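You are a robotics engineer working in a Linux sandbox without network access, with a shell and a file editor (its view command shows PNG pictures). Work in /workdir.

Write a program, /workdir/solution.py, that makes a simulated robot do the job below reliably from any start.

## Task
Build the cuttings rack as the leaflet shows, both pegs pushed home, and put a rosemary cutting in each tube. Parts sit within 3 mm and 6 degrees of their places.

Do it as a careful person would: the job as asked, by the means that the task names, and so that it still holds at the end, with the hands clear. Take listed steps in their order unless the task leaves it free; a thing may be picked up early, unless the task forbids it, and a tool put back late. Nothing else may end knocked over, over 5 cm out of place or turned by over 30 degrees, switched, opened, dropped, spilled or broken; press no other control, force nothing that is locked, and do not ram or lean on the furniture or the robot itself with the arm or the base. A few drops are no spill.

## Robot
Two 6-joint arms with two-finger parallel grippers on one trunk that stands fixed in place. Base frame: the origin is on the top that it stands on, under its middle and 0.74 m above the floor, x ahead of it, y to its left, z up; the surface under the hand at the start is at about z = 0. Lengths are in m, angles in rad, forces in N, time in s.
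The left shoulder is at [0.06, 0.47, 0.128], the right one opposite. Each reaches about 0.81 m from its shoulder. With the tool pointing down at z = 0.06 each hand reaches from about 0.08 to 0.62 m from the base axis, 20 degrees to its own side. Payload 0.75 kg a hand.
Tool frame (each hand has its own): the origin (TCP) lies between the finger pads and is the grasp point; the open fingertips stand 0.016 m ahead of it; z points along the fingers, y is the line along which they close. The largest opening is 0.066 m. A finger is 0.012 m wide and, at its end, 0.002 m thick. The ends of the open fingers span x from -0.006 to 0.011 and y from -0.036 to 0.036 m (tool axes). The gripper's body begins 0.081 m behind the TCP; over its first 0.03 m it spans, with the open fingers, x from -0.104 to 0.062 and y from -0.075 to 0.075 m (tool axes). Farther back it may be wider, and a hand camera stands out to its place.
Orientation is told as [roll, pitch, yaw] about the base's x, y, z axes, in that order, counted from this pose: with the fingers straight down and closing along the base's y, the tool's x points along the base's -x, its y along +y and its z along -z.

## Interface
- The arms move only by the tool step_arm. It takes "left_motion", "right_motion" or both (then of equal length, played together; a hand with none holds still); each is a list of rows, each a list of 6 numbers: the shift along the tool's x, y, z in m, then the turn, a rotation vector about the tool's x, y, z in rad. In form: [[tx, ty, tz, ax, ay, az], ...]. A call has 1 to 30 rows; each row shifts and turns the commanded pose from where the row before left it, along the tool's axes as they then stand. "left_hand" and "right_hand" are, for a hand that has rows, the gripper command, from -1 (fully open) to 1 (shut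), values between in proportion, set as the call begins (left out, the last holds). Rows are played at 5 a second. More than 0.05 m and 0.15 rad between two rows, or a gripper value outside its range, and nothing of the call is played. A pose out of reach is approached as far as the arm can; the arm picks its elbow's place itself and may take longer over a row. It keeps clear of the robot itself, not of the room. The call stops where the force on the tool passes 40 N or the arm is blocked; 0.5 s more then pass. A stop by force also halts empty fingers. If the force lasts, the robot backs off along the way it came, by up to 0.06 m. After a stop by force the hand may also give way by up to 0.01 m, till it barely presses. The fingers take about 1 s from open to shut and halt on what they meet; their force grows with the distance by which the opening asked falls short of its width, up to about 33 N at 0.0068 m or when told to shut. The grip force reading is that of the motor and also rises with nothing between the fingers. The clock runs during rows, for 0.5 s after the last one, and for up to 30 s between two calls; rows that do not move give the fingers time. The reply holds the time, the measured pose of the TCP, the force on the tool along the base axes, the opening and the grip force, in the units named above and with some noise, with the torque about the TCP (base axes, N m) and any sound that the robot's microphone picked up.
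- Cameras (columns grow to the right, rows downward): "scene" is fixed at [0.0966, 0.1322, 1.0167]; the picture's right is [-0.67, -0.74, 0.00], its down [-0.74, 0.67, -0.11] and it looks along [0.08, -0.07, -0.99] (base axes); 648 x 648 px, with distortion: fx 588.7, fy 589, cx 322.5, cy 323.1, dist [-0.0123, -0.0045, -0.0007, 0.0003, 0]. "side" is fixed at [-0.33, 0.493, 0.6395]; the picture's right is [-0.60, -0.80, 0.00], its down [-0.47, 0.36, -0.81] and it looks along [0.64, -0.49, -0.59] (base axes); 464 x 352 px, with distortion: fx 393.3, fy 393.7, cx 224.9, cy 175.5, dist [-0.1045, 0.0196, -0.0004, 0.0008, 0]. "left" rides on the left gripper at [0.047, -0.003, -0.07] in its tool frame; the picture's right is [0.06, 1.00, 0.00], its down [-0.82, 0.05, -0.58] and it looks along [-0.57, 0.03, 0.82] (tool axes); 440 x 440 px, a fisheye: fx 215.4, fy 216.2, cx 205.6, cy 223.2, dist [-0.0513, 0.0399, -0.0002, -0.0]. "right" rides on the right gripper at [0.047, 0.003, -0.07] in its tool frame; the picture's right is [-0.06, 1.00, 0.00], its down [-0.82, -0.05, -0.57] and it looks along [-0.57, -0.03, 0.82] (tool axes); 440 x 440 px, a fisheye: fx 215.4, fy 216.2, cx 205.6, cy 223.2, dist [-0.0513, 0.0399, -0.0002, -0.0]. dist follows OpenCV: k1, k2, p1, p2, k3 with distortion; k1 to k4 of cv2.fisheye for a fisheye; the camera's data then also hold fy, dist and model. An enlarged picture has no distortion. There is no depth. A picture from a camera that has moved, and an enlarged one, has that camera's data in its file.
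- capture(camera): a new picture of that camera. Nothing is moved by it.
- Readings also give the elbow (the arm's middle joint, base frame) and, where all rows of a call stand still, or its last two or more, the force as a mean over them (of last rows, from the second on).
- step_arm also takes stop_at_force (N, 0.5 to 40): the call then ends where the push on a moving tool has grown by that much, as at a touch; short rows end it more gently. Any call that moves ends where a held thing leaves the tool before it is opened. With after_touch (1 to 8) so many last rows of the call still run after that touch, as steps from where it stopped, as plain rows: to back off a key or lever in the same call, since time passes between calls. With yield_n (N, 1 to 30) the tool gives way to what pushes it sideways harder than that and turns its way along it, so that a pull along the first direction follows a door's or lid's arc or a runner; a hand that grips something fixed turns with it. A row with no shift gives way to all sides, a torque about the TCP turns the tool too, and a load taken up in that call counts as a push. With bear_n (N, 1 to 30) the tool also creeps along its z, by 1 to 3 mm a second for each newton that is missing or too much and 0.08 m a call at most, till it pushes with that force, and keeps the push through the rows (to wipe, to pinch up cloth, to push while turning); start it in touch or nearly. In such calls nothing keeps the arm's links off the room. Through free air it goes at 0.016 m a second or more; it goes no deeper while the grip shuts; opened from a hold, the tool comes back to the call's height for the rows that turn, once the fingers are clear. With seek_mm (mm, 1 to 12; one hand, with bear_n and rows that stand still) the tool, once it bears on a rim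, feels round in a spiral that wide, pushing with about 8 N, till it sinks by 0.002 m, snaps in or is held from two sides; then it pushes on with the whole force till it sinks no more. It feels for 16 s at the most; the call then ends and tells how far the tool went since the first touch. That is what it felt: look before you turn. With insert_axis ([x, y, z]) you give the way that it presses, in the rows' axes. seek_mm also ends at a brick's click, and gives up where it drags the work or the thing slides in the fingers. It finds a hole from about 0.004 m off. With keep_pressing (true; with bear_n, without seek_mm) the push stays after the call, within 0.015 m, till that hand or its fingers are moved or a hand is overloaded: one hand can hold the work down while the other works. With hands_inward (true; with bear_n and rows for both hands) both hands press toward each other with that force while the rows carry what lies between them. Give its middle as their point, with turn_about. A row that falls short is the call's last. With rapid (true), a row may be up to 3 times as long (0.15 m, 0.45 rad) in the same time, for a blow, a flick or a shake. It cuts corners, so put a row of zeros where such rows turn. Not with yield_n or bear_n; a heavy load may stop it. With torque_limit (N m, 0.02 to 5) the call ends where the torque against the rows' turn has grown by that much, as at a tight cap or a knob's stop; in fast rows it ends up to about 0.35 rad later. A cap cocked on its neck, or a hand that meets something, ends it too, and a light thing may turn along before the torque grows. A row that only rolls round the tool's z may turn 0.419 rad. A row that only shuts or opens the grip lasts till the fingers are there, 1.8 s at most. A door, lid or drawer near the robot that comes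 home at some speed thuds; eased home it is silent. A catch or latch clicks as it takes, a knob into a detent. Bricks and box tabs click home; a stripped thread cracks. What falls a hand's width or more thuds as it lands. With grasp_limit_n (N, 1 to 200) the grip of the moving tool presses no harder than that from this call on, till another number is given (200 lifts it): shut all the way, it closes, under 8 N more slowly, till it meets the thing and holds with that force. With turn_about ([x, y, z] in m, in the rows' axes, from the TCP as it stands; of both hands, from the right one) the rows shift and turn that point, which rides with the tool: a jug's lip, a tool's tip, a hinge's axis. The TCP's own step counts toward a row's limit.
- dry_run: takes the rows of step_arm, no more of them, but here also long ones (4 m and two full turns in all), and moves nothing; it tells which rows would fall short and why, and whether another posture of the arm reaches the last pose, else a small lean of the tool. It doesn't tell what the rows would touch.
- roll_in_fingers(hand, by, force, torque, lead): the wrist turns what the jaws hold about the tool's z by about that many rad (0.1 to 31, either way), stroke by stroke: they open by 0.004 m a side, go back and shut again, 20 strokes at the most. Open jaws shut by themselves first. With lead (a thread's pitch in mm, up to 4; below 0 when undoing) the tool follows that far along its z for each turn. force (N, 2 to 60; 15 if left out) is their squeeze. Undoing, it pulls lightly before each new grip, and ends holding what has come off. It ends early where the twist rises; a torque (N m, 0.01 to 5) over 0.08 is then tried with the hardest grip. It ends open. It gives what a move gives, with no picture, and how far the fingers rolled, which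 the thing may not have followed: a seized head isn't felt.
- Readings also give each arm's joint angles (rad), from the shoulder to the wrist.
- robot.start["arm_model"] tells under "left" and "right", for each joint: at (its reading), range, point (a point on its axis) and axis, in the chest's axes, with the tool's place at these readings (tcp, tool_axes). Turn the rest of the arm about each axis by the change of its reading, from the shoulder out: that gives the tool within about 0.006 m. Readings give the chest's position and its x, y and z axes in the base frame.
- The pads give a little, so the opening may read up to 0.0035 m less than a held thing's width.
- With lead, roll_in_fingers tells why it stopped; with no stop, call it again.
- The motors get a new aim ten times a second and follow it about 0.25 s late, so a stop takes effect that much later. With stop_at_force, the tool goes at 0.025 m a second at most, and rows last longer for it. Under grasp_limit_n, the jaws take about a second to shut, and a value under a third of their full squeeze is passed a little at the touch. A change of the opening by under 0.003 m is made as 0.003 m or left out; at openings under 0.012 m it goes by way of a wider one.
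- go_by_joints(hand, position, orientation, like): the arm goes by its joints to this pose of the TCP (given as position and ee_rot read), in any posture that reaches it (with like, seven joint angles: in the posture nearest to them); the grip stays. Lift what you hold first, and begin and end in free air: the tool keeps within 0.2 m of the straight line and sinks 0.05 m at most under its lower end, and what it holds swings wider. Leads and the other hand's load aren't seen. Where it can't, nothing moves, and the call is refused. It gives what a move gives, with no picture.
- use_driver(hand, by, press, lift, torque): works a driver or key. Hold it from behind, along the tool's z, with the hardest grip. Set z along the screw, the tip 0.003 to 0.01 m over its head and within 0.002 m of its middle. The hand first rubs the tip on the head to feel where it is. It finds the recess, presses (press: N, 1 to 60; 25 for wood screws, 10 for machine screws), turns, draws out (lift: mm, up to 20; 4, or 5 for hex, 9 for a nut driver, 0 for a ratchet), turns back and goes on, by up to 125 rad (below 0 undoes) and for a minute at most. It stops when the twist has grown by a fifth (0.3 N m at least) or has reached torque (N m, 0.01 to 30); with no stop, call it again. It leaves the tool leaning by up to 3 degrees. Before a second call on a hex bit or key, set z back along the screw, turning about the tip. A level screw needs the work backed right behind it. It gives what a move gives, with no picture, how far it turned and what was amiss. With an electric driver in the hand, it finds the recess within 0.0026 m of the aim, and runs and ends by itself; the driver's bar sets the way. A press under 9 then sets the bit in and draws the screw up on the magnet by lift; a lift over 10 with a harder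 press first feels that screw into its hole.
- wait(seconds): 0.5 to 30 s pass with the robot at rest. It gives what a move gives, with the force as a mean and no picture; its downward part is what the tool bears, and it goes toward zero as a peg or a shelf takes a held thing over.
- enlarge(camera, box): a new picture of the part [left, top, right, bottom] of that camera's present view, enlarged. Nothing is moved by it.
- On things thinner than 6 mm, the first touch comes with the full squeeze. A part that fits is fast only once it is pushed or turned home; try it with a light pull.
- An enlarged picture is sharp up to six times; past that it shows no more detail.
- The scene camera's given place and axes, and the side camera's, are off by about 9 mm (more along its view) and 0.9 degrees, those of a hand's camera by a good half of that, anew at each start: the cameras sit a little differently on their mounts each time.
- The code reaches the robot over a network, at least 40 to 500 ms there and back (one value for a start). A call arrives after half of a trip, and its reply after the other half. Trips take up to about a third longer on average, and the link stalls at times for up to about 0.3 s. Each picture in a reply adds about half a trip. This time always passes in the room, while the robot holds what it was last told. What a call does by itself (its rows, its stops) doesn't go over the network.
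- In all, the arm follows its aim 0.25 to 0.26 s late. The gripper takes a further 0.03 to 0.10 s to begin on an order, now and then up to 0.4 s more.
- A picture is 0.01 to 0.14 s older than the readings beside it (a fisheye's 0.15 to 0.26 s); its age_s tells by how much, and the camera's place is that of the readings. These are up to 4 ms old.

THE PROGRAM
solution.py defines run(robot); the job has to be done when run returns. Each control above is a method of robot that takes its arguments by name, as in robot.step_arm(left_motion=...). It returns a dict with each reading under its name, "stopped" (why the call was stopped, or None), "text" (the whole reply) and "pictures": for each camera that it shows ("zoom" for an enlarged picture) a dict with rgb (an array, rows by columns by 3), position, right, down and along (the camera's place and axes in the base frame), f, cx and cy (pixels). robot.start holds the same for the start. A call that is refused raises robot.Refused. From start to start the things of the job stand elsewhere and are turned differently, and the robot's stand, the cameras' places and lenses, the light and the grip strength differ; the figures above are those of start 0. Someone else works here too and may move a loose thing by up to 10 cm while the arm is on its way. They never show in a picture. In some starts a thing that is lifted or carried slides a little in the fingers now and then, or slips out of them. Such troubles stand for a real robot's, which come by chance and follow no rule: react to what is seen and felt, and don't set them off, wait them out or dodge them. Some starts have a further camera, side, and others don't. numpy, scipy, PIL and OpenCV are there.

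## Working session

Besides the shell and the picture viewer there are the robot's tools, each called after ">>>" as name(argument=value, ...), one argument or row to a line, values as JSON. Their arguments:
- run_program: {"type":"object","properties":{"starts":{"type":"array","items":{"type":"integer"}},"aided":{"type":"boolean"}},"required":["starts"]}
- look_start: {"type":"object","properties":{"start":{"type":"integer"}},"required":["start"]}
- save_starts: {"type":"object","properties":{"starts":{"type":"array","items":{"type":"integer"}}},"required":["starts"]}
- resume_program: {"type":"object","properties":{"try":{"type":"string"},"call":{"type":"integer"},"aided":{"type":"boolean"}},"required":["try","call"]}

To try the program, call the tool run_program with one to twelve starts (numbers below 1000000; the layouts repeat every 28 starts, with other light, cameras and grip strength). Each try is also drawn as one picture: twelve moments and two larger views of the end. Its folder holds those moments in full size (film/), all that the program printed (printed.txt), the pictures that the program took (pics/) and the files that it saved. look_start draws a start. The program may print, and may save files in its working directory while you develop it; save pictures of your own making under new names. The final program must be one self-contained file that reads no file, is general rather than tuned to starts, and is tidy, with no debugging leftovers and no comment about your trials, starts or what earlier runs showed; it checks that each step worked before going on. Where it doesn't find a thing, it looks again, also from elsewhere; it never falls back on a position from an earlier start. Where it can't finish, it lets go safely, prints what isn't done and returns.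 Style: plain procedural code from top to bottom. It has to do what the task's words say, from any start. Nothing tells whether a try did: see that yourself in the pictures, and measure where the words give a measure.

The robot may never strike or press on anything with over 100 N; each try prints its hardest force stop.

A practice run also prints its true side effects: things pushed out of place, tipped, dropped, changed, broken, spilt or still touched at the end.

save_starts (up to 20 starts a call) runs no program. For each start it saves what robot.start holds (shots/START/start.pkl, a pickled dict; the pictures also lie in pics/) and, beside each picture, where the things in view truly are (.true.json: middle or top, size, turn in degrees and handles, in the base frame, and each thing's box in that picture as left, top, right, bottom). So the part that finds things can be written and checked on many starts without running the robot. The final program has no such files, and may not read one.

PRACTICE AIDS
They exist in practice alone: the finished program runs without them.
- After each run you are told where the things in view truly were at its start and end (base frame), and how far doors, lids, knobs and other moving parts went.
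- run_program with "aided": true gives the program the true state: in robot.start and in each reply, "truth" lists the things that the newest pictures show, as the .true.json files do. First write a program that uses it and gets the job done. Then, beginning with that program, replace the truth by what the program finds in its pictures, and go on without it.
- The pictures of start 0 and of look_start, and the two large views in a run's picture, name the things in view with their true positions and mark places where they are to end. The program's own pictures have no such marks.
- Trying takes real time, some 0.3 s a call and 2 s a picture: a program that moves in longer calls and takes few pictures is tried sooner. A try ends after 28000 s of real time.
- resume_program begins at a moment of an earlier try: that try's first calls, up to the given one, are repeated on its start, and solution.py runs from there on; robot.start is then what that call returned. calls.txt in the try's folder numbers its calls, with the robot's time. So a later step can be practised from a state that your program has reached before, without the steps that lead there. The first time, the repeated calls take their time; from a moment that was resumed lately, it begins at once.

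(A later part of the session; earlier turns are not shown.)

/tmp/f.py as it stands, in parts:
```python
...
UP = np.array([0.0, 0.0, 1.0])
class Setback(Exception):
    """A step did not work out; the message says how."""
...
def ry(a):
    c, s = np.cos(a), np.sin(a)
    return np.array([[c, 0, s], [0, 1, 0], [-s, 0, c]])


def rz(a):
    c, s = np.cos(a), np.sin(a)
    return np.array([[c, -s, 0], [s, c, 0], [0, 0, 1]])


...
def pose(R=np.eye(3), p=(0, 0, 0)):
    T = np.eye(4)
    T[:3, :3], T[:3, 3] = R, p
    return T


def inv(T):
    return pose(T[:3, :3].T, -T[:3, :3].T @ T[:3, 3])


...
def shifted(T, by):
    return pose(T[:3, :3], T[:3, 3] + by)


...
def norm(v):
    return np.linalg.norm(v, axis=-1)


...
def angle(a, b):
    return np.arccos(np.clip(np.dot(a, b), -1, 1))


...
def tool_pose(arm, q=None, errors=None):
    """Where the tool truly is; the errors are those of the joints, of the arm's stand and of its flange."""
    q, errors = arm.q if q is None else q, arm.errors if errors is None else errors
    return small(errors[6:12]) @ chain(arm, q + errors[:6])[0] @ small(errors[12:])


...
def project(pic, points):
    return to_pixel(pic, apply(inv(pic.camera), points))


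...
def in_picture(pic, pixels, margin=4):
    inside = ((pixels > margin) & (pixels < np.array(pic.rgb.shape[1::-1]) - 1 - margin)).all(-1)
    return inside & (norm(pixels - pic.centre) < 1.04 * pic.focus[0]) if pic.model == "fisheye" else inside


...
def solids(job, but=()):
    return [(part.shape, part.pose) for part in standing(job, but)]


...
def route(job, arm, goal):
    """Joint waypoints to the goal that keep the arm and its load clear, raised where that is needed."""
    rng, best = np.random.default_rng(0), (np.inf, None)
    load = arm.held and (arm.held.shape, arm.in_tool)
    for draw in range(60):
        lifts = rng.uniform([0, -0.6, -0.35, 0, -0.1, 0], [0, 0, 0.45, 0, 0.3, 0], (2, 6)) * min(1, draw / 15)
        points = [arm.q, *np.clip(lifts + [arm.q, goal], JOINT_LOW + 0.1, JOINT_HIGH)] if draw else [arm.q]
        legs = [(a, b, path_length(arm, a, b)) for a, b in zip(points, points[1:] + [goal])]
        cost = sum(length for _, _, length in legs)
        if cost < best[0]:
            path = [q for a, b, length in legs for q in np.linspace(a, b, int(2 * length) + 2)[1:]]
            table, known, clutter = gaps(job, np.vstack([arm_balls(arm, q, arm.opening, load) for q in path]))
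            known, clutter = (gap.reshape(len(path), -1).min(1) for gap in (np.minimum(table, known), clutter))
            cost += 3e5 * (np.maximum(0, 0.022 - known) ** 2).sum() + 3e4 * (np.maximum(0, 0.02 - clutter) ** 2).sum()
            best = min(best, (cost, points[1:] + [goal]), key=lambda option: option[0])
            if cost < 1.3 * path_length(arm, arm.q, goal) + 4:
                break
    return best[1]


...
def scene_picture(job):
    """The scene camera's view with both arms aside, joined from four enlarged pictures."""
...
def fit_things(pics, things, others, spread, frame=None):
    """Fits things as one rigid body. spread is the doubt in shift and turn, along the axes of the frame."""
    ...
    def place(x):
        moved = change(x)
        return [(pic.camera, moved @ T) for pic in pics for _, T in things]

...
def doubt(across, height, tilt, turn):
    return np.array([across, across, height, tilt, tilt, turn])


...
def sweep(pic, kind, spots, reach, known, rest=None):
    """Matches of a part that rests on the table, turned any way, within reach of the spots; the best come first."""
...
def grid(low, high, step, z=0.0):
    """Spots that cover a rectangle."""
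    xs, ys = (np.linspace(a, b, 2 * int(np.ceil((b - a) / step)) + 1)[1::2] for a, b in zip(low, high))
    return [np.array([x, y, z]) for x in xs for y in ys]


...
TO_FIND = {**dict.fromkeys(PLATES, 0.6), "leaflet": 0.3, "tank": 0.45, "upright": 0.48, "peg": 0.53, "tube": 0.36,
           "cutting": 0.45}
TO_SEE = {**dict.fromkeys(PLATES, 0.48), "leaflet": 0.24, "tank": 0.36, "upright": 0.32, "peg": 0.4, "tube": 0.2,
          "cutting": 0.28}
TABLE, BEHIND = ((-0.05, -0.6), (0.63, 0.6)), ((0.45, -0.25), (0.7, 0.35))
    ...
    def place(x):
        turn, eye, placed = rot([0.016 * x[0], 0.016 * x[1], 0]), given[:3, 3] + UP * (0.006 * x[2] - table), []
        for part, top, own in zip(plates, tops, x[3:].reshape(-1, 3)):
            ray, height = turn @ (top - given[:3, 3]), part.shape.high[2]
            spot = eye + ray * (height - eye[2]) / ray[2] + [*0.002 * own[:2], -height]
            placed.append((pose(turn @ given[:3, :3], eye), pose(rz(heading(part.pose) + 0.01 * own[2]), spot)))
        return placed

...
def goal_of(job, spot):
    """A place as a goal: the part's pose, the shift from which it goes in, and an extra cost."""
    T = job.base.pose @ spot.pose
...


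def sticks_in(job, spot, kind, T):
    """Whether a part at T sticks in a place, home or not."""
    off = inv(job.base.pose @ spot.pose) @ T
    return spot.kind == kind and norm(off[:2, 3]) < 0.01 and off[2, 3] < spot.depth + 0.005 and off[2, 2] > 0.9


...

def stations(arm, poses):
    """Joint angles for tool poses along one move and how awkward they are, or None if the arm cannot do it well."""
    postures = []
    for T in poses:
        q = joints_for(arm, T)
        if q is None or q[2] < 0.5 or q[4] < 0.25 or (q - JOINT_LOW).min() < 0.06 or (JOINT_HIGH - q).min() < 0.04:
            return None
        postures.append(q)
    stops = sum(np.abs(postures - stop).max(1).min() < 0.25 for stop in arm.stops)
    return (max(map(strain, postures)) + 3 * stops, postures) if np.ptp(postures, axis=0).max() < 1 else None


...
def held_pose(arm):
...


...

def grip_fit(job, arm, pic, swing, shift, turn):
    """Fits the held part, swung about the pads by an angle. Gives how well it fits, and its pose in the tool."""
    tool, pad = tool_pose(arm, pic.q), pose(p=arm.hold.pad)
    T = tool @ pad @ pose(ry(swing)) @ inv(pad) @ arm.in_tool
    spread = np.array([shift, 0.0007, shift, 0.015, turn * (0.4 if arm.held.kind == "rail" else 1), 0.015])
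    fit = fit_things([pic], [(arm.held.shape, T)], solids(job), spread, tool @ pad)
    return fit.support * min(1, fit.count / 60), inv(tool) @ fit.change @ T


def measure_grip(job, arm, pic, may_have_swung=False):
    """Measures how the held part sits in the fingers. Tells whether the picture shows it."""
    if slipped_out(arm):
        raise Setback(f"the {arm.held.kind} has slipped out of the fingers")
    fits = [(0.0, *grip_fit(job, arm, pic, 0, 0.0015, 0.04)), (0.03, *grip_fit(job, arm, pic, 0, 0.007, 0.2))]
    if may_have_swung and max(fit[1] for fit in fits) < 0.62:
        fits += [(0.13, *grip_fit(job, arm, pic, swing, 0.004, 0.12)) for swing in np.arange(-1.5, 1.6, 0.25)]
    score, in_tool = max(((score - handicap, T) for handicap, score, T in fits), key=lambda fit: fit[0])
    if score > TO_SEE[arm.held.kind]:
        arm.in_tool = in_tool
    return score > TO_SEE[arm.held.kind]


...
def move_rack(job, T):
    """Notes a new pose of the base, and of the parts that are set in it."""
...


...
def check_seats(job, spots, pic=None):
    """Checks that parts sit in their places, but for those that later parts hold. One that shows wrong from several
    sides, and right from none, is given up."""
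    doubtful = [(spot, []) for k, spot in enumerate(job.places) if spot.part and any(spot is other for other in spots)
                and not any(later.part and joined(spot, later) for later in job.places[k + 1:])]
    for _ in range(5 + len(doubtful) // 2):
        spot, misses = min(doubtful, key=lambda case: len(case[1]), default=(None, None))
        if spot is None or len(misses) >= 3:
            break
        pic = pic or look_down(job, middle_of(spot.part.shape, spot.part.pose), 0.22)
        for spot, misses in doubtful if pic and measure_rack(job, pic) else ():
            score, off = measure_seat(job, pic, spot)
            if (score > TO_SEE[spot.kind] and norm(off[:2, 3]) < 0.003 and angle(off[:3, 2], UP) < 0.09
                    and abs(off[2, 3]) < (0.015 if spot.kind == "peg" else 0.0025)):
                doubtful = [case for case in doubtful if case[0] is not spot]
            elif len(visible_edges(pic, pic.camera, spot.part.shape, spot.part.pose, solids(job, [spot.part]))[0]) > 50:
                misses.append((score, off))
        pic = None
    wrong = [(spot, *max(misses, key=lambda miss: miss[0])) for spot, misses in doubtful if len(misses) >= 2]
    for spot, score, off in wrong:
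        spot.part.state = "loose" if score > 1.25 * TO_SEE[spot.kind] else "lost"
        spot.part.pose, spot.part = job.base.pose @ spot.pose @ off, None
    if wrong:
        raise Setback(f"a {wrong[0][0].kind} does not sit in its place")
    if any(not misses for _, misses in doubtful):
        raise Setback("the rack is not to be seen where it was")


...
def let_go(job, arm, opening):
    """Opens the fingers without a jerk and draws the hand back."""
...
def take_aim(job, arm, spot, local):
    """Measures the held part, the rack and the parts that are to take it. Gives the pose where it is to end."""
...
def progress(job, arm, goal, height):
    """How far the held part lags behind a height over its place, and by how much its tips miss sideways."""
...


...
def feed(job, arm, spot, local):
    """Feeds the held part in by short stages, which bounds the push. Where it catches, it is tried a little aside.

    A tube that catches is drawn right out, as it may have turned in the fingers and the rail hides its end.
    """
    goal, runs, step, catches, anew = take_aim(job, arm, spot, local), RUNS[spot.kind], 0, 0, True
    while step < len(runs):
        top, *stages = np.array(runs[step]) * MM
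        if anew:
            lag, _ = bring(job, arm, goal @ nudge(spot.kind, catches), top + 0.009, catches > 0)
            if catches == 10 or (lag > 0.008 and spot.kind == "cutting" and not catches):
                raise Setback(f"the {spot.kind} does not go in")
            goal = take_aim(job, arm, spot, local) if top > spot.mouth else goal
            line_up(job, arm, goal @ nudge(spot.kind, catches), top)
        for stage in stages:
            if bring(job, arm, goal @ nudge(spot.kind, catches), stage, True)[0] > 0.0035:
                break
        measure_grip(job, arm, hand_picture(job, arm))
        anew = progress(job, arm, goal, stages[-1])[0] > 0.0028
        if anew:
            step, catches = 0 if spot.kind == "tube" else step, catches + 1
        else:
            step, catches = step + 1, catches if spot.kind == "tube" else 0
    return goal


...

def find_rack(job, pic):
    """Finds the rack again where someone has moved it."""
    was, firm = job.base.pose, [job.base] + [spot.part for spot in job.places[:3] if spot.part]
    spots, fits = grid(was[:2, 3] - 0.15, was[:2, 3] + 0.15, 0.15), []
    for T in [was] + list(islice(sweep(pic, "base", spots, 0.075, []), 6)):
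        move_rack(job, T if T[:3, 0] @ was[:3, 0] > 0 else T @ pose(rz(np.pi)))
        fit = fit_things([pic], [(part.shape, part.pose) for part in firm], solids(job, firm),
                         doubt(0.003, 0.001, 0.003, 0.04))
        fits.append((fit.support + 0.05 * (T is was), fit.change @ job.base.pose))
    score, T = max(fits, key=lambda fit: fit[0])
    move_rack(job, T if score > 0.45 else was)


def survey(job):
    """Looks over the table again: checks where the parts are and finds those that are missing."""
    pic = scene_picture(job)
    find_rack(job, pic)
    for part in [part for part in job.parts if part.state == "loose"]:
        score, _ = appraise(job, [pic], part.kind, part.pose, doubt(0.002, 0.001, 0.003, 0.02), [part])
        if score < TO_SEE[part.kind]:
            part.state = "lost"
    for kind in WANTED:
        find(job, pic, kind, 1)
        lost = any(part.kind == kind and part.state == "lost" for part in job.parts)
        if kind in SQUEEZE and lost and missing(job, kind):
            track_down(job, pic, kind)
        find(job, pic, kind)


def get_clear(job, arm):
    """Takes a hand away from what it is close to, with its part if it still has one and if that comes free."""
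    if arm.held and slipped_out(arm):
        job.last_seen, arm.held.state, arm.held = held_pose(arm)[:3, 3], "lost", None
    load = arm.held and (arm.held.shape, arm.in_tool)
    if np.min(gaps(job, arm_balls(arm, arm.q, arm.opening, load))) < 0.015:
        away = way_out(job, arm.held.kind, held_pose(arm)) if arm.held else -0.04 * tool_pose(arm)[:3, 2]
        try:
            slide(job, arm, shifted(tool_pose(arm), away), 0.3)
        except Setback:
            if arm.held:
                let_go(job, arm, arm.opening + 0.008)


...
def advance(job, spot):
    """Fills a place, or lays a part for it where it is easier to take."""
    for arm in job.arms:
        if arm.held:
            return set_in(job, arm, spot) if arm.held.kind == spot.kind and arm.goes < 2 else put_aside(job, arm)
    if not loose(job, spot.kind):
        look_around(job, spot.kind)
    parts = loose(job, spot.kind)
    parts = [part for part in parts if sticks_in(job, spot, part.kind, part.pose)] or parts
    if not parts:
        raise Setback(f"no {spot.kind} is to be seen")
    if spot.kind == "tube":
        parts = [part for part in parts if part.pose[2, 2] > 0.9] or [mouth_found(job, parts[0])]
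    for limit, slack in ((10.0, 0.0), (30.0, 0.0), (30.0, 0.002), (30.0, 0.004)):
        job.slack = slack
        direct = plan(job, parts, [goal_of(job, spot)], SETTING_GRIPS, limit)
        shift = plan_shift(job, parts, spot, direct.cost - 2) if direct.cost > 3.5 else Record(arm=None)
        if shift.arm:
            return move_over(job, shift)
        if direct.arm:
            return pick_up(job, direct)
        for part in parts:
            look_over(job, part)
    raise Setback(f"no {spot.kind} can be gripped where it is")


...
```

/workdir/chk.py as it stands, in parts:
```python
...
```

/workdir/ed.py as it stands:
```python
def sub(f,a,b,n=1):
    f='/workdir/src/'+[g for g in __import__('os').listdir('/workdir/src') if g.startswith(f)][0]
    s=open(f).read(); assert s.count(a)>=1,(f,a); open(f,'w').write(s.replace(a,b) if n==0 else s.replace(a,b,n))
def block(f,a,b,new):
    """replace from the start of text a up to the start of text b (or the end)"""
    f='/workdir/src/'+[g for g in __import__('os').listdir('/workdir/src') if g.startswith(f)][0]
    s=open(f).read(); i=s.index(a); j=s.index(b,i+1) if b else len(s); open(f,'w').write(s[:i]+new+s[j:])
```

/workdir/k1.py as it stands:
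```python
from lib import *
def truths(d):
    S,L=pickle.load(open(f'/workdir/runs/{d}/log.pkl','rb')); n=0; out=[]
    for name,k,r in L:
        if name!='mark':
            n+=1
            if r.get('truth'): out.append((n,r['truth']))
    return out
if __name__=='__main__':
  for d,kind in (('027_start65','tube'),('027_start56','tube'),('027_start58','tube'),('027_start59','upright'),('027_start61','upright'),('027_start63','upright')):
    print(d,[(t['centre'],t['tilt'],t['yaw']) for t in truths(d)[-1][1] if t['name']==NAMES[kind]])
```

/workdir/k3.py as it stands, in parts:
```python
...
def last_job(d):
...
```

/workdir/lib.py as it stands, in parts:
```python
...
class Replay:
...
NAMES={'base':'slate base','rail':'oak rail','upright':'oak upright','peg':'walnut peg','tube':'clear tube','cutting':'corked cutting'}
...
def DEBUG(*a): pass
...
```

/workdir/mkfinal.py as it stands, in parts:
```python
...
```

```bash
cd /workdir && cat > t4.py <<'E'
from ed import *
block('p8','def sticks_in','def stations','''def offset_in(job, spot, T):
    """A part's pose counted from a place."""
    return inv(job.base.pose @ spot.pose) @ T


def sticks_in(job, spot, kind, T):
    """Whether a part at T sticks in a place, home or not."""
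    off = offset_in(job, spot, T)
    return spot.kind == kind and norm(off[:2, 3]) < 0.01 and off[2, 3] < spot.depth + 0.005 and off[2, 2] > 0.9


def sits(spot, off):
    """Whether a part that is so far off a place sits in it. A peg may still stand out, to be pushed home."""
    high = 0.015 if spot.kind == "peg" else 0.0025
    return norm(off[:2, 3]) < 0.003 and angle(off[:3, 2], UP) < 0.09 and abs(off[2, 3]) < high


def peg_depth(job, kind, T):
    """How far a part at T has gone into a peg's hole."""
    return max([spot.mouth - offset_in(job, spot, T)[2, 3] for spot in job.places
                if kind == "peg" and sticks_in(job, spot, kind, T)], default=0.0)


def way_out(job, kind, T):
    """The shift that frees a part at T: back out of its place if it sticks in one, else straight up."""
    for spot in job.places:
        if sticks_in(job, spot, kind, T):
            goal, way_in, _ = goal_of(job, spot)
            return way_in - goal[:3, 2] * offset_in(job, spot, T)[2, 3]
    return UP * (0.076 if T[2, 2] > 0.9 and kind != "rail" else 0.04)


''')
block('p9','def grip_fit','def measure_grip','''def grip_fit(job, arm, pic, swing, shift, turn):
    """Fits the held part, swung about the pads by an angle. Gives how well it fits, and its pose in the tool.

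    A peg in its hole can only slide along it.
    """
    tool, pad = tool_pose(arm, pic.q), pose(p=arm.hold.pad)
    T, frame = tool @ pad @ pose(ry(swing)) @ inv(pad) @ arm.in_tool, tool @ pad
    spread = np.array([shift, 0.0007, shift, 0.015, turn * (0.4 if arm.held.kind == "rail" else 1), 0.015])
    if peg_depth(job, arm.held.kind, tool @ arm.in_tool) > 0.006:
        T = frame = tool @ arm.in_tool
        spread = doubt(0.0002, 0.0015, 0.002, 0.002)
    fit = fit_things([pic], [(arm.held.shape, T)], solids(job), spread, frame)
    return fit.support * min(1, fit.count / 60), inv(tool) @ fit.change @ T


''')
sub('p9','''            if (score > TO_SEE[spot.kind] and norm(off[:2, 3]) < 0.003 and angle(off[:3, 2], UP) < 0.09
                    and abs(off[2, 3]) < (0.015 if spot.kind == "peg" else 0.0025)):
''','''            if score > TO_SEE[spot.kind] and sits(spot, off):
''')
sub('p9','''    A tube that catches is drawn right out, as it may have turned in the fingers and the rail hides its end.
''','''    A tube that catches is drawn right out, as it may have turned in the fingers and the rail hides its end.
    A peg that is nearly home is not drawn back, as it may hold fast and take the rack along.
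''')
sub('p9','''            goal = take_aim(job, arm, spot, local) if top > spot.mouth else goal
''','''            if top > spot.mouth or spot.kind == "peg":
                goal = take_aim(job, arm, spot, local)
''')
sub('p9','''        anew = progress(job, arm, goal, stages[-1])[0] > 0.0028
''','''        lag, _ = progress(job, arm, goal, stages[-1])
        anew = lag > 0.0028 and peg_depth(job, spot.kind, held_pose(arm)) < 0.024
''')
block('pz','def find_rack','def survey','''def find_rack(job, pic):
    """Finds the rack again: where it was, near by or anywhere on the table."""
    was, firm, fits = job.base.pose, [job.base] + [spot.part for spot in job.places[:3] if spot.part], []
    for area in ((was[:2, 3] - 0.15, was[:2, 3] + 0.15), TABLE):
        spots = [spot for spot in grid(*area, 0.15) if in_picture(pic, project(pic, spot))]
        for T in [was, *islice(sweep(pic, "base", spots, 0.075, []), 2 * len(spots))]:
            move_rack(job, T if T[:3, 0] @ was[:3, 0] > 0 else T @ pose(rz(np.pi)))
            fit = fit_things([pic], [(part.shape, part.pose) for part in firm], solids(job, firm),
                             doubt(0.003, 0.001, 0.003, 0.04))
            fits.append((fit.support + 0.05 * (T is was), fit.change @ job.base.pose))
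        score, T = max(fits, key=lambda fit: fit[0])
        if score > TO_FIND["base"]:
            break
    DEBUG('findrack', [round(float(f[0]), 2) for f in fits], (T - was)[:3, 3] * 1000)
    move_rack(job, T if score > 0.45 else was)


''')
sub('pz','''    load = arm.held and (arm.held.shape, arm.in_tool)
    if np.min(''','''    if arm.held and peg_depth(job, arm.held.kind, held_pose(arm)) > 0.017:
        let_go(job, arm, arm.opening + 0.008)
    load = arm.held and (arm.held.shape, arm.in_tool)
    if np.min(''')
sub('pz','''    if spot.kind == "tube":
        parts = [part for part in parts if part.pose''','''    if sits(spot, offset_in(job, spot, parts[0].pose)):
        parts[0].state, spot.part = "set", parts[0]
        return check_seats(job, [spot])
    if spot.kind == "tube":
        parts = [part for part in parts if part.pose''')
E
python t4.py && python mkfinal.py /tmp/f.py && python lint.py /tmp/f.py; grep -h findrack runs/030*/debug.txt runs/027*/debug.txt | cut -c1-120 | head -30
```

```text
1965 lines; longest 120 ; over 120: 0
unused top ['run']
attrs never read {None}
565 t1245 findrack [0.77, 0.23, 0.24, 0.42, 0.31, 0.22, 0.21] [-0.29  0.69 -0.16]
133 t332 findrack [0.83, 0.77, 0.77, 0.36, 0.36, 0.25, 0.25] [-0.52 -0.36  0.46]
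555 t1076 findrack [0.83, 0.32, 0.3, 0.27, 0.27, 0.22, 0.31] [ 0.1  -0.38  0.21]
514 t1032 findrack [0.87, 0.26, 0.24, 0.22, 0.25, 0.4, 0.43] [-0.03 -0.1   0.09]
709 t1505 findrack [0.86, 0.77, 0.77, 0.3, 0.27, 0.25, 0.32] [ 0.02  0.52 -0.03]
752 t1642 findrack [0.86, 0.28, 0.27, 0.3, 0.26, 0.41, 0.23] [-0.01  0.04  0.07]
93 t201 findrack [0.85, 0.8, 0.8, 0.24, 0.24, 0.31, 0.28] [ 0.25 -0.43 -0.11]
279 t533 findrack [0.8, 0.73, 0.73, 0.5, 0.5, 0.5, 0.5] [ 0.74  0.62 -0.09]
403 t749 findrack [0.8, 0.74, 0.74, 0.5, 0.5, 0.46, 0.46] [ 0.07  0.44 -0.33]
419 t785 findrack [0.81, 0.74, 0.74, 0.5, 0.5, 0.33, 0.46] [ 0.14  0.62 -0.21]
431 t808 findrack [0.79, 0.74, 0.74, 0.49, 0.48, 0.34, 0.32] [ 0.16 -0.3  -0.17]
625 t1209 findrack [0.8, 0.7, 0.68, 0.44, 0.44, 0.32, 0.29] [-0.14 -0.32 -0.11]
664 t1333 findrack [0.8, 0.67, 0.66, 0.45, 0.44, 0.42, 0.41] [-0.53 -0.03  0.04]
704 t1470 findrack [0.78, 0.7, 0.68, 0.44, 0.44, 0.31, 0.3] [ 0.3  -0.17  0.18]
744 t1614 findrack [0.79, 0.65, 0.45, 0.65, 0.43, 0.42, 0.37] [-0.03  0.32 -0.03]
783 t1780 findrack [0.8, 0.7, 0.68, 0.44, 0.44, 0.32, 0.26] [ 0.02 -0.32  0.  ]
826 t1963 findrack [0.77, 0.69, 0.68, 0.44, 0.44, 0.28, 0.21] [ 0.37 -0.2  -0.08]
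867 t2121 findrack [0.8, 0.7, 0.68, 0.43, 0.44, 0.32, 0.3] [-0.19 -0.4  -0.06]
911 t2302 findrack [0.79, 0.68, 0.67, 0.45, 0.45, 0.25, 0.31] [ 0.17  0.57 -0.25]
952 t2466 findrack [0.79, 0.7, 0.67, 0.44, 0.44, 0.32, 0.25] [ 0.63  0.11 -0.18]
991 t2618 findrack [0.79, 0.68, 0.66, 0.44, 0.44, 0.45, 0.41] [ 0.44  0.24 -0.2 ]
1028 t2758 findrack [0.8, 0.68, 0.66, 0.44, 0.45, 0.39, 0.41] [ 0.18 -0.47 -0.05]
1065 t2902 findrack [0.8, 0.68, 0.69, 0.41, 0.39, 0.4, 0.44] [-0.02  0.88 -0.29]
1102 t3032 findrack [0.81, 0.68, 0.68, 0.44, 0.44, 0.29, 0.3] [-0.01 -0.63 -0.14]
1143 t3188 findrack [0.78, 0.67, 0.67, 0.44, 0.45, 0.42, 0.45] [ 0.52 -0.5   0.03]
65 t173 findrack [0.91, 0.86, 0.86, 0.47, 0.47, 0.57, 0.51] [-0.04 -0.02  0.08]
260 t536 findrack [0.83, 0.22, 0.22, 0.15, 0.16, 0.15, 0.17] [ 0.3  -0.5  -0.42]
482 t908 findrack [0.79, 0.19, 0.19, 0.19, 0.16, 0.35, 0.35] [-0.07 -0.06  0.05]
65 t177 findrack [0.91, 0.86, 0.86, 0.53, 0.53, 0.39, 0.53] [ 0.02  0.09 -0.45]
164 t419 findrack [0.84, 0.79, 0.79, 0.43, 0.43, 0.34, 0.41] [-0.31 -0.5   0.24]
```

```bash
cd /workdir && cat > t5.py <<'E'
from ed import *
block('pz','def find_rack','def survey','''def find_rack(job, pic):
    """Finds the rack again, by its rail once that is on: where it was, near by or anywhere on the table."""
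    was, firm, fits = job.base.pose, [job.base] + [spot.part for spot in job.places[:3] if spot.part], []
    kind, rest = ("rail", job.places[2].pose) if job.places[2].part else ("base", np.eye(4))
    for area in ((was[:2, 3] - 0.15, was[:2, 3] + 0.15), TABLE):
        spots = [spot for spot in grid(*area, 0.15) if in_picture(pic, project(pic, spot))]
        matches = islice(sweep(pic, kind, spots, 0.08, [], rest), 2 * len(spots))
        for T in [was] + [match @ inv(rest) for match in matches]:
            move_rack(job, T if T[:3, 0] @ was[:3, 0] > 0 else T @ pose(rz(np.pi)))
            fit = fit_things([pic], [(part.shape, part.pose) for part in firm], solids(job, firm),
                             doubt(0.003, 0.001, 0.003, 0.04))
            fits.append((fit.support + 0.05 * (T is was), fit.change @ job.base.pose))
        score, T = max(fits, key=lambda fit: fit[0])
        if score > TO_FIND["base"]:
            break
    DEBUG('findrack', [round(float(f[0]), 2) for f in fits], (T - was)[:3, 3] * 1000)
    move_rack(job, T if score > TO_SEE["base"] else was)


''')
E
python t5.py; cat > m4.py <<'E'
from k3 import *
import json,lib
def from_files(d,nums):
    out=[]
    for n in nums:
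        f=glob.glob(f'runs/{d}/pics/{n:03d}_*.png')[0]; j=json.load(open(f[:-3]+'json')); j['rgb']=cv2.imread(f)[...,::-1].copy(); out.append(('enlarge',{},{'pictures':{'zoom':j}}))
    return out
def dbg(*a): print('   ',*a)
lib.DEBUG=dbg
def scenes(d):
    z=sorted(int(f.split('/')[-1].split('_')[0]) for f in glob.glob(f'runs/{d}/pics/*_zoom.png'))
    z=[n for n in z if json.load(open(f'runs/{d}/pics/{n:03d}_zoom.json'))['position'][2]>0.9]
    return [z[k:k+4] for k in range(0,len(z),4)]
def pic_of(job,d,nums):
    for a in job.arms: a.parked=True
    job.robot=Replay(from_files(d,nums)); return scene_picture(job)
if __name__=='__main__':
    job=last_job('032_start112'); was=job.base.pose; sc=scenes('031_start112')
    for nums in (sc[1],sc[-1]):
        pic=pic_of(job,'031_start112',nums); move_rack(job,was); t=time.time(); find_rack(job,pic); print(nums,job.base.pose[:3,3],yaw(job.base.pose),time.time()-t)
    for d in ('030_start64','030_start72','030_start78','030_start67'):
        job=last_job(d); true=job.base.pose; pic=pic_of(job,d,scenes(d)[-1])
        for sh in ((0.06,0.05,0),(-0.1,0.2,0)):
            move_rack(job,shifted(true,np.array(sh))@pose(rz(0.4))); t=time.time(); find_rack(job,pic); print(d,(job.base.pose-true)[:3,3]*1000,yaw(inv(true)@job.base.pose),time.time()-t)
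E
python m4.py 2>&1 | cut -c1-220
```

```text
    findrack [0.21, 0.42, 0.42, 0.35, 0.36, 0.36, 0.22, 0.24, 0.24, 0.22, 0.23, 0.19, 0.23, 0.21, 0.74, 0.75, 0.39, 0.38, 0.3, 0.28, 0.28, 0.26, 0.44, 0.27, 0.27, 0.27, 0.26, 0.28, 0.44, 0.26, 0.25, 0.25, 0.26, 0.27, 0.2
[354, 355, 356, 357] [ 0.382  0.131 -0.   ] 89.65910112695171 56.998194217681885
    findrack [0.21, 0.42, 0.42, 0.35, 0.36, 0.37, 0.23, 0.24, 0.22, 0.24, 0.24, 0.19, 0.22, 0.21, 0.73, 0.75, 0.39, 0.39, 0.28, 0.29, 0.3, 0.26, 0.28, 0.43, 0.28, 0.22, 0.26, 0.26, 0.43, 0.28, 0.26, 0.25, 0.26, 0.24, 0.2
[1166, 1167, 1168, 1169] [ 0.382  0.131 -0.   ] 89.68334399974532 47.07901692390442
    findrack [0.21, 0.65, 0.64, 0.41, 0.28, 0.26, 0.26, 0.28, 0.42, 0.37, 0.22, 0.23, 0.25] [-59.916 -49.452   0.177]
030_start64 [0.084 0.548 0.177] -0.038059120952461764 6.036463499069214
    findrack [0.21, 0.43, 0.42, 0.22, 0.2, 0.24, 0.22, 0.3, 0.2, 0.21, 0.21, 0.18, 0.21, 0.21, 0.7, 0.71, 0.47, 0.47, 0.43, 0.44, 0.26, 0.23, 0.17, 0.39, 0.22, 0.3, 0.29, 0.27, 0.2, 0.23, 0.19, 0.21, 0.21, 0.26, 0.18, 0.
030_start64 [0.046 0.583 0.079] -0.027719223449345198 41.16683626174927
    findrack [0.2, 0.75, 0.77, 0.23, 0.25, 0.19, 0.34, 0.28, 0.33] [-59.986 -49.807   0.163]
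030_start72 [0.014 0.193 0.163] 0.08758343498583968 5.0183727741241455
    findrack [0.25, 0.33, 0.33, 0.18, 0.21, 0.18, 0.17, 0.19, 0.22, 0.25, 0.75, 0.76, 0.23, 0.25, 0.24, 0.26, 0.22, 0.24, 0.38, 0.21, 0.25, 0.26, 0.21, 0.17, 0.26, 0.28, 0.23, 0.28, 0.16, 0.21, 0.21, 0.0, 0.27, 0.29, 0.3
030_start72 [0.016 0.202 0.153] 0.08997620678208783 36.88120126724243
    findrack [0.35, 0.81, 0.81, 0.34, 0.34, 0.26, 0.29, 0.27, 0.29] [-59.83  -50.178  -0.07 ]
030_start78 [ 0.17  -0.178 -0.07 ] -0.12190212896740736 3.6332781314849854
    findrack [0.23, 0.4, 0.39, 0.3, 0.31, 0.18, 0.21, 0.2, 0.19, 0.18, 0.27, 0.28, 0.23, 0.23, 0.8, 0.79, 0.29, 0.31, 0.31, 0.31, 0.31, 0.25, 0.29, 0.33, 0.29, 0.25, 0.28, 0.28, 0.31, 0.27, 0.27, 0.28, 0.22, 0.28, 0.25, 
030_start78 [ 0.167 -0.179 -0.061] -0.11697833490782213 35.49053454399109
    findrack [0.24, 0.35, 0.35, 0.48, 0.51, 0.29, 0.26, 0.26, 0.28, 0.21, 0.25, 0.28, 0.29, 0.24, 0.33, 0.35, 0.22, 0.25, 0.31, 0.26, 0.25, 0.5, 0.29, 0.3, 0.3, 0.3, 0.5, 0.26, 0.27, 0.33, 0.23, 0.24, 0.24, 0.28, 0.3, 0.
030_start67 [0.449 0.162 0.762] -0.08477156262367673 42.66586756706238
    findrack [0.16, 0.23, 0.22, 0.25, 0.25, 0.23, 0.23, 0.25, 0.27, 0.18, 0.18, 0.18, 0.21, 0.16, 0.33, 0.35, 0.22, 0.25, 0.31, 0.26, 0.25, 0.5, 0.29, 0.3, 0.3, 0.3, 0.5, 0.26, 0.27, 0.33, 0.23, 0.24, 0.24, 0.28, 0.3, 0.
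030_start67 [0.441 0.116 0.693] -0.04979296161397427 47.40860390663147
```

```bash
cd /workdir && cat > t6.py <<'E'
from ed import *
block('p8','def peg_depth','def way_out','''def standing_out(job, kind, T):
    """How far from home a part at T is in the place that it sticks in; infinite if it sticks in none."""
    return min([offset_in(job, spot, T)[2, 3] for spot in job.places if sticks_in(job, spot, kind, T)], default=np.inf)


''')
sub('p9','''    if peg_depth(job, arm.held.kind, tool @ arm.in_tool) > 0.006:''','''    if arm.held.kind == "peg" and standing_out(job, "peg", tool @ arm.in_tool) < 0.036:''')
sub('p9','''        anew = lag > 0.0028 and peg_depth(job, spot.kind, held_pose(arm)) < 0.024
''','''        anew = lag > 0.0028 and (spot.kind != "peg" or stages[-1] + lag > 0.018)
''')
sub('pz','''    if arm.held and peg_depth(job, arm.held.kind, held_pose(arm)) > 0.017:
''','''    if arm.held and standing_out(job, arm.held.kind, held_pose(arm)) < (0.025 if arm.held.kind == "peg" else 0.004):
''')
sub('pz','''    """Takes a hand away from what it is close to, with its part if it still has one and if that comes free."""''','''    """Takes a hand away from what it is close to. Its part comes along, unless that is about home or stuck."""''')
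E
python t6.py && python mkfinal.py /tmp/f.py && python lint.py /tmp/f.py && cat > dev/x9.py <<'E'

_let_go=let_go; FORCED=set()
def let_go(job,arm,opening):
    k=arm.held.kind
    if k not in FORCED and standing_out(job,k,held_pose(arm))<0.006:
        FORCED.add(k); raise Setback('forced '+k)
    _let_go(job,arm,opening)
E
cat src/p*.py dev/rec.py dev/x9.py > solution.py; python -c "import ast;ast.parse(open('solution.py').read())"
```

```text
1966 lines; longest 120 ; over 120: 0
unused top ['run']
attrs never read {None}
```

>>> run_program(
  starts=[112,119,120,121,122,123],
  aided=true,
)

```text
start 112: the program ran to its end; ended at 1358 s after 679 calls; force stops 0; side effects: none; picture: runs/033_start112/film.png
truly, at the start (base frame, m): slate base middle [0.192, 0.134, 0.012], turned 54.0 degrees; oak rail middle [0.386, 0.122, 0.008], turned -89.0 degrees; oak upright middle [0.376, 0.315, 0.081], turned -90.0 degrees; walnut peg middle [0.264, 0.321, 0.05], turned -86.0 degrees; clear tube middle [0.226, 0.375, 0.067], turned -90.0 degrees; clear tube middle [0.286, 0.375, 0.067], turned -90.0 degrees; clear tube middle [0.346, 0.375, 0.067], turned -90.0 degrees; clear tube middle [0.406, 0.375, 0.067], turned -90.0 degrees; oak upright middle [0.376, -0.115, 0.091], turned -90.0 degrees; walnut peg middle [0.273, -0.132, 0.06], turned -75.0 degrees; corked cutting middle [0.272, -0.07, 0.014], turned -105.0 degrees; corked cutting middle [0.466, -0.162, 0.015], turned -158.0 degrees; corked cutting middle [0.371, -0.224, 0.015], turned 76.0 degrees; corked cutting middle [0.089, -0.241, 0.015], turned -172.0 degrees; rack leaflet middle [0.598, 0.116, 0.133], turned -85.0 degrees; water tank middle [0.399, -0.305, 0.05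], turned -90.0 degrees
truly, at the end (base frame, m): slate base middle [0.192, 0.134, 0.012], turned 54.0 degrees; oak rail middle [0.192, 0.134, 0.092], turned -126.0 degrees; oak upright middle [0.119, 0.033, 0.065], turned -126.0 degrees; walnut peg middle [0.276, 0.228, 0.104], turned 54.0 degrees; clear tube middle [0.237, 0.198, 0.071], turned -134.0 degrees; clear tube middle [0.207, 0.155, 0.071], turned -157.0 degrees; clear tube middle [0.176, 0.113, 0.071], turned -156.0 degrees; clear tube middle [0.146, 0.071, 0.071], turned -157.0 degrees; oak upright middle [0.265, 0.236, 0.065], turned 54.0 degrees; walnut peg middle [0.129, 0.025, 0.104], turned 54.0 degrees; corked cutting middle [0.207, 0.156, 0.138], turned 64.0 degrees; corked cutting middle [0.176, 0.113, 0.138], turned 98.0 degrees; corked cutting middle [0.145, 0.071, 0.138], turned 80.0 degrees; corked cutting middle [0.237, 0.199, 0.138], turned 174.0 degrees; waterer base middle [0.309, -0.65, 0.022], turned -90.0 degrees; pipe cross middle [0.284, -0.415, 0.021], turned -90.0 degrees
Setback: forced upright
Setback: forced rail
Setback: forced peg
Setback: forced tube
Setback: forced cutting
The rack is built and planted.
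t 1358.0 3539

start 119: the program ran to its end; ended at 1242 s after 642 calls; force stops 0; side effects: none; picture: runs/033_start119/film.png
truly, at the start (base frame, m): slate base middle [0.282, -0.103, 0.012], turned -94.0 degrees; oak rail middle [0.4, -0.108, 0.008], turned -89.0 degrees; oak upright middle [0.376, 0.115, 0.081], turned -90.0 degrees; walnut peg middle [0.264, 0.117, 0.05], turned -63.0 degrees; clear tube middle [0.226, 0.175, 0.067], turned -90.0 degrees; clear tube middle [0.286, 0.175, 0.067], turned -90.0 degrees; clear tube middle [0.346, 0.175, 0.067], turned -90.0 degrees; clear tube middle [0.406, 0.175, 0.067], turned -90.0 degrees; oak upright middle [0.376, -0.315, 0.091], turned -90.0 degrees; walnut peg middle [0.28, -0.323, 0.06], turned -87.0 degrees; corked cutting middle [0.473, -0.456, 0.015], turned -10.0 degrees; corked cutting middle [0.196, -0.082, 0.014], turned -55.0 degrees; corked cutting middle [0.072, -0.141, 0.015], turned -119.0 degrees; corked cutting middle [0.293, -0.483, 0.015], turned 137.0 degrees; water tank middle [0.399, -0.505, 0.05], turned -90.0 degrees; rack leaflet middle [0.581, -0.114, 0.133], turned -90.0 degrees
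truly, at the end (base frame, m): slate base middle [0.282, -0.103, 0.012], turned -94.0 degrees; oak rail middle [0.282, -0.104, 0.092], turned -94.0 degrees; oak upright middle [0.291, 0.021, 0.065], turned -94.0 degrees; walnut peg middle [0.277, 0.022, 0.104], turned -93.0 degrees; clear tube middle [0.277, -0.181, 0.071], turned -169.0 degrees; clear tube middle [0.288, -0.026, 0.071], turned -139.0 degrees; clear tube middle [0.283, -0.079, 0.071], turned -139.0 degrees; clear tube middle [0.28, -0.13, 0.071], turned -49.0 degrees; oak upright middle [0.273, -0.228, 0.065], turned -94.0 degrees; walnut peg middle [0.26, -0.228, 0.104], turned -94.0 degrees; corked cutting middle [0.28, -0.13, 0.138], turned 103.0 degrees; corked cutting middle [0.288, -0.026, 0.138], turned 82.0 degrees; corked cutting middle [0.283, -0.078, 0.138], turned 91.0 degrees; corked cutting middle [0.278, -0.18, 0.138], turned -136.0 degrees; pipe cross middle [0.284, -0.615, 0.021], turned -90.0 degrees; water tank middle [0.399, -0.505, 0.05], turned -90.0 degrees
Setback: forced upright
Setback: forced rail
Setback: forced peg
Setback: forced tube
Setback: forced cutting
The rack is built and planted.
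t 1242.1 3109

start 120: the program ran to its end; ended at 1449 s after 719 calls; force stops 0; side effects: none; picture: runs/033_start120/film.png
truly, at the start (base frame, m): slate base middle [0.228, 0.037, 0.012], turned -89.0 degrees; oak rail middle [0.321, 0.073, 0.008], turned -91.0 degrees; oak upright middle [0.326, 0.265, 0.081], turned -90.0 degrees; walnut peg middle [0.205, 0.275, 0.05], turned -94.0 degrees; clear tube middle [0.176, 0.325, 0.067], turned -90.0 degrees; clear tube middle [0.236, 0.325, 0.067], turned -90.0 degrees; clear tube middle [0.296, 0.325, 0.067], turned -90.0 degrees; clear tube middle [0.356, 0.325, 0.067], turned -90.0 degrees; oak upright middle [0.326, -0.165, 0.091], turned -90.0 degrees; walnut peg middle [0.202, -0.183, 0.06], turned -90.0 degrees; corked cutting middle [0.121, -0.222, 0.015], turned 23.0 degrees; corked cutting middle [0.462, -0.235, 0.015], turned 156.0 degrees; corked cutting middle [0.015, -0.27, 0.015], turned 78.0 degrees; corked cutting middle [0.254, -0.318, 0.015], turned 68.0 degrees; tank strainer middle [0.384, -0.445, 0.016], turned -90.0 degrees; tank lid middle [0.389, -0.535, 0.015], turned -90.0 degrees
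truly, at the end (base frame, m): slate base middle [0.229, 0.037, 0.012], turned -89.0 degrees; oak rail middle [0.229, 0.037, 0.092], turned -89.0 degrees; oak upright middle [0.226, 0.162, 0.065], turned -89.0 degrees; walnut peg middle [0.213, 0.162, 0.104], turned -89.0 degrees; clear tube middle [0.227, 0.116, 0.071], turned -104.0 degrees; clear tube middle [0.228, 0.064, 0.071], turned -118.0 degrees; clear tube middle [0.229, -0.042, 0.071], turned -133.0 degrees; clear tube middle [0.229, 0.011, 0.071], turned -149.0 degrees; oak upright middle [0.231, -0.088, 0.065], turned -89.0 degrees; walnut peg middle [0.218, -0.088, 0.104], turned -89.0 degrees; corked cutting middle [0.23, -0.041, 0.138], turned -166.0 degrees; corked cutting middle [0.228, 0.064, 0.138], turned 131.0 degrees; corked cutting middle [0.228, 0.116, 0.138], turned -134.0 degrees; corked cutting middle [0.229, 0.011, 0.138], turned -135.0 degrees; waterer base middle [0.259, -0.7, 0.022], turned -90.0 degrees; pipe cross middle [0.234, -0.465, 0.021], turned -90.0 degrees
Setback: forced upright
Setback: forced rail
Setback: forced peg
Setback: forced tube
Setback: forced cutting
Setback: the cutting is not where it was
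The rack is built and planted.
t 1448.8 3851

start 121: the program ran to its end; ended at 1513 s after 820 calls; force stops 0; side effects: none; picture: runs/033_start121/film.png
truly, at the start (base frame, m): slate base middle [0.196, 0.008, 0.012], turned 58.0 degrees; oak rail middle [0.391, 0.014, 0.008], turned -92.0 degrees; oak upright middle [0.376, 0.215, 0.081], turned -90.0 degrees; walnut peg middle [0.245, 0.222, 0.05], turned -88.0 degrees; clear tube middle [0.226, 0.275, 0.067], turned -90.0 degrees; clear tube middle [0.286, 0.275, 0.067], turned -90.0 degrees; clear tube middle [0.346, 0.275, 0.067], turned -90.0 degrees; clear tube middle [0.406, 0.275, 0.067], turned -90.0 degrees; oak upright middle [0.376, -0.215, 0.091], turned -90.0 degrees; walnut peg middle [0.261, -0.22, 0.06], turned 94.0 degrees; corked cutting middle [0.489, -0.252, 0.015], turned -115.0 degrees; corked cutting middle [0.238, -0.413, 0.014], turned -174.0 degrees; corked cutting middle [0.16, -0.191, 0.015], turned -83.0 degrees; corked cutting middle [0.153, -0.246, 0.015], turned 57.0 degrees; rack leaflet middle [0.581, 0.033, 0.133], turned -93.0 degrees; water tank middle [0.399, -0.405, 0.05], turned -90.0 degrees
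truly, at the end (base frame, m): slate base middle [0.196, 0.008, 0.012], turned 58.0 degrees; oak rail middle [0.196, 0.008, 0.092], turned -122.0 degrees; oak upright middle [0.262, 0.114, 0.065], turned -122.0 degrees; walnut peg middle [0.274, 0.107, 0.104], turned 58.0 degrees; clear tube middle [0.21, 0.03, 0.071], turned -121.0 degrees; clear tube middle [0.238, 0.074, 0.071], turned -122.0 degrees; clear tube middle [0.183, -0.014, 0.071], turned -137.0 degrees; clear tube middle [0.155, -0.057, 0.071], turned -137.0 degrees; oak upright middle [0.13, -0.099, 0.065], turned 58.0 degrees; walnut peg middle [0.141, -0.105, 0.104], turned 58.0 degrees; corked cutting middle [0.237, 0.074, 0.138], turned -121.0 degrees; corked cutting middle [0.154, -0.057, 0.138], turned -58.0 degrees; corked cutting middle [0.182, -0.014, 0.138], turned 149.0 degrees; corked cutting middle [0.21, 0.031, 0.138], turned -137.0 degrees; pipe cross middle [0.283, -0.515, 0.021], turned -87.0 degrees; waterer base middle [0.309, -0.75, 0.022], turned -90.0 degrees
Setback: forced upright
Setback: forced rail
Setback: forced peg
Setback: forced tube
Setback: forced cutting
The rack is built and planted.
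t 1513.0 4091

start 122: the program ran to its end; ended at 1499 s after 741 calls; force stops 0; side effects: none; picture: runs/033_start122/film.png
truly, at the start (base frame, m): slate base middle [0.277, 0.004, 0.012], turned -97.0 degrees; oak rail middle [0.413, 0.011, 0.008], turned -81.0 degrees; oak upright middle [0.376, 0.215, 0.081], turned -90.0 degrees; walnut peg middle [0.27, 0.216, 0.05], turned -88.0 degrees; clear tube middle [0.226, 0.275, 0.067], turned -90.0 degrees; clear tube middle [0.286, 0.275, 0.067], turned -90.0 degrees; clear tube middle [0.346, 0.275, 0.067], turned -90.0 degrees; clear tube middle [0.406, 0.275, 0.067], turned -90.0 degrees; oak upright middle [0.376, -0.215, 0.091], turned -90.0 degrees; walnut peg middle [0.276, -0.24, 0.06], turned -76.0 degrees; corked cutting middle [0.075, -0.249, 0.015], turned -127.0 degrees; corked cutting middle [0.139, -0.176, 0.014], turned 177.0 degrees; corked cutting middle [0.318, -0.37, 0.014], turned 4.0 degrees; corked cutting middle [0.371, -0.331, 0.014], turned -77.0 degrees; rack leaflet middle [0.585, -0.095, 0.133], turned -89.0 degrees; water tank middle [0.399, -0.405, 0.05], turned -90.0 degrees
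truly, at the end (base frame, m): slate base middle [0.277, 0.004, 0.012], turned -97.0 degrees; oak rail middle [0.277, 0.004, 0.092], turned -97.0 degrees; oak upright middle [0.293, 0.128, 0.065], turned -97.0 degrees; walnut peg middle [0.28, 0.129, 0.104], turned -97.0 degrees; clear tube middle [0.287, 0.082, 0.071], turned -97.0 degrees; clear tube middle [0.28, 0.03, 0.071], turned -113.0 degrees; clear tube middle [0.274, -0.021, 0.071], turned -122.0 degrees; clear tube middle [0.267, -0.073, 0.071], turned -158.0 degrees; oak upright middle [0.261, -0.12, 0.065], turned -97.0 degrees; walnut peg middle [0.248, -0.118, 0.104], turned -97.0 degrees; corked cutting middle [0.287, 0.082, 0.138], turned -158.0 degrees; corked cutting middle [0.28, 0.03, 0.138], turned 106.0 degrees; corked cutting middle [0.275, -0.021, 0.138], turned 109.0 degrees; corked cutting middle [0.267, -0.073, 0.138], turned -139.0 degrees; pipe cross middle [0.284, -0.515, 0.021], turned -90.0 degrees; waterer base middle [0.309, -0.75, 0.022], turned -90.0 degrees
Setback: forced upright
Setback: forced rail
Setback: forced peg
Setback: forced tube
Setback: forced cutting
The rack is built and planted.
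t 1499.2 3940

start 123: the program ran to its end; ended at 1513 s after 719 calls; force stops 0; side effects: none; picture: runs/033_start123/film.png
truly, at the start (base frame, m): slate base middle [0.201, 0.036, 0.012], turned -89.0 degrees; oak rail middle [0.391, 0.007, 0.008], turned -90.0 degrees; oak upright middle [0.376, 0.215, 0.081], turned -90.0 degrees; walnut peg middle [0.248, 0.226, 0.05], turned -93.0 degrees; clear tube middle [0.226, 0.275, 0.067], turned -90.0 degrees; clear tube middle [0.286, 0.275, 0.067], turned -90.0 degrees; clear tube middle [0.346, 0.275, 0.067], turned -90.0 degrees; clear tube middle [0.406, 0.275, 0.067], turned -90.0 degrees; oak upright middle [0.376, -0.215, 0.091], turned -90.0 degrees; walnut peg middle [0.261, -0.228, 0.06], turned -87.0 degrees; corked cutting middle [0.074, -0.178, 0.015], turned 63.0 degrees; corked cutting middle [0.296, -0.169, 0.015], turned -102.0 degrees; corked cutting middle [0.209, -0.356, 0.015], turned -70.0 degrees; corked cutting middle [0.439, -0.107, 0.014], turned 179.0 degrees; rack leaflet middle [0.553, 0.01, 0.133], turned -90.0 degrees; water tank middle [0.399, -0.405, 0.05], turned -90.0 degrees
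truly, at the end (base frame, m): slate base middle [0.201, 0.036, 0.012], turned -89.0 degrees; oak rail middle [0.202, 0.035, 0.092], turned -90.0 degrees; oak upright middle [0.201, 0.16, 0.065], turned -90.0 degrees; walnut peg middle [0.187, 0.16, 0.104], turned -89.0 degrees; clear tube middle [0.202, 0.062, 0.071], turned -119.0 degrees; clear tube middle [0.2, 0.114, 0.071], turned -105.0 degrees; clear tube middle [0.202, 0.009, 0.071], turned -136.0 degrees; clear tube middle [0.203, -0.042, 0.071], turned -135.0 degrees; oak upright middle [0.203, -0.09, 0.065], turned -90.0 degrees; walnut peg middle [0.189, -0.09, 0.104], turned -90.0 degrees; corked cutting middle [0.2, 0.114, 0.138], turned -149.0 degrees; corked cutting middle [0.203, -0.042, 0.138], turned -178.0 degrees; corked cutting middle [0.202, 0.062, 0.138], turned -101.0 degrees; corked cutting middle [0.202, 0.009, 0.138], turned -92.0 degrees; pipe cross middle [0.284, -0.515, 0.021], turned -90.0 degrees; waterer base middle [0.309, -0.75, 0.022], turned -90.0 degrees
Setback: forced upright
Setback: forced rail
Setback: forced peg
Setback: forced tube
Setback: forced cutting
The rack is built and planted.
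t 1512.8 3909
```

```bash
cd /workdir; python chk.py 033; for d in runs/033*; do echo -n "$d caught: "; grep caught $d/debug.txt | awk '{printf "%s %.0f, ",$4,$5}'; echo; done; cat > m5.py <<'E'
from k1 import *
import os
# moves of things that are not parts, and of loose cuttings, over a run
for d in sorted(os.listdir('runs')):
    if d.startswith(sys.argv[1]) and os.path.exists(f'runs/{d}/log.pkl'):
        last={}
        for n,tr in truths(d):
            for t in tr:
                if t['name'] not in NAMES.values() or t['name']==NAMES['base']:
                    if sum(u['name']==t['name'] for u in tr)==1:
                        v=(np.array(t['centre']),t['yaw']); o=last.get(t['name'])
                        if o and 0.05>norm(o[0]-v[0]) and (norm(o[0]-v[0])>0.0019 or 170>abs(o[1]-v[1])>1.5): print(d,'calls',o[2],n,t['name'],((v[0]-o[0])*1000).round(),v[1]-o[1])
                        last[t['name']]=(*v,n)
E
python m5.py 033; python m5.py 030
```

```text
033_start112 flip 0 upright 1.1/0 rail 0.0/0 peg 1.2/2 tube 1.3/0 cutting 2.1/0
033_start119 flip 0 upright 0.9/0 rail 1.0/0 peg 1.7/2 tube 2.2/0 cutting 1.7/0
033_start120 flip 0 upright 1.0/0 rail 0.0/0 peg 1.4/2 tube 1.8/0 cutting 1.2/0
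033_start121 flip 0 upright 1.1/0 rail 0.0/0 peg 1.3/2 tube 1.3/0 cutting 1.4/0
033_start122 flip 0 upright 0.9/0 rail 0.0/0 peg 1.5/2 tube 1.0/0 cutting 1.5/0
033_start123 flip 0 upright 2.4/0 rail 1.4/0 peg 1.8/2 tube 1.5/0 cutting 1.5/0
runs/033_start112 caught: tube 11, 
runs/033_start119 caught: tube 94, 
runs/033_start120 caught: tube 88, 
runs/033_start121 caught: rail 17, rail 17, rail 17, rail 17, rail 17, rail 17, tube 39, tube 93, tube 17, tube 12, tube 30, tube 12, 
runs/033_start122 caught: rail 17, rail 17, rail 17, rail 17, peg 50, tube 76, 
runs/033_start123 caught: upright 13, 
033_start121 calls 736 737 pipe cross [-1.  0.  0.] 3.0
```

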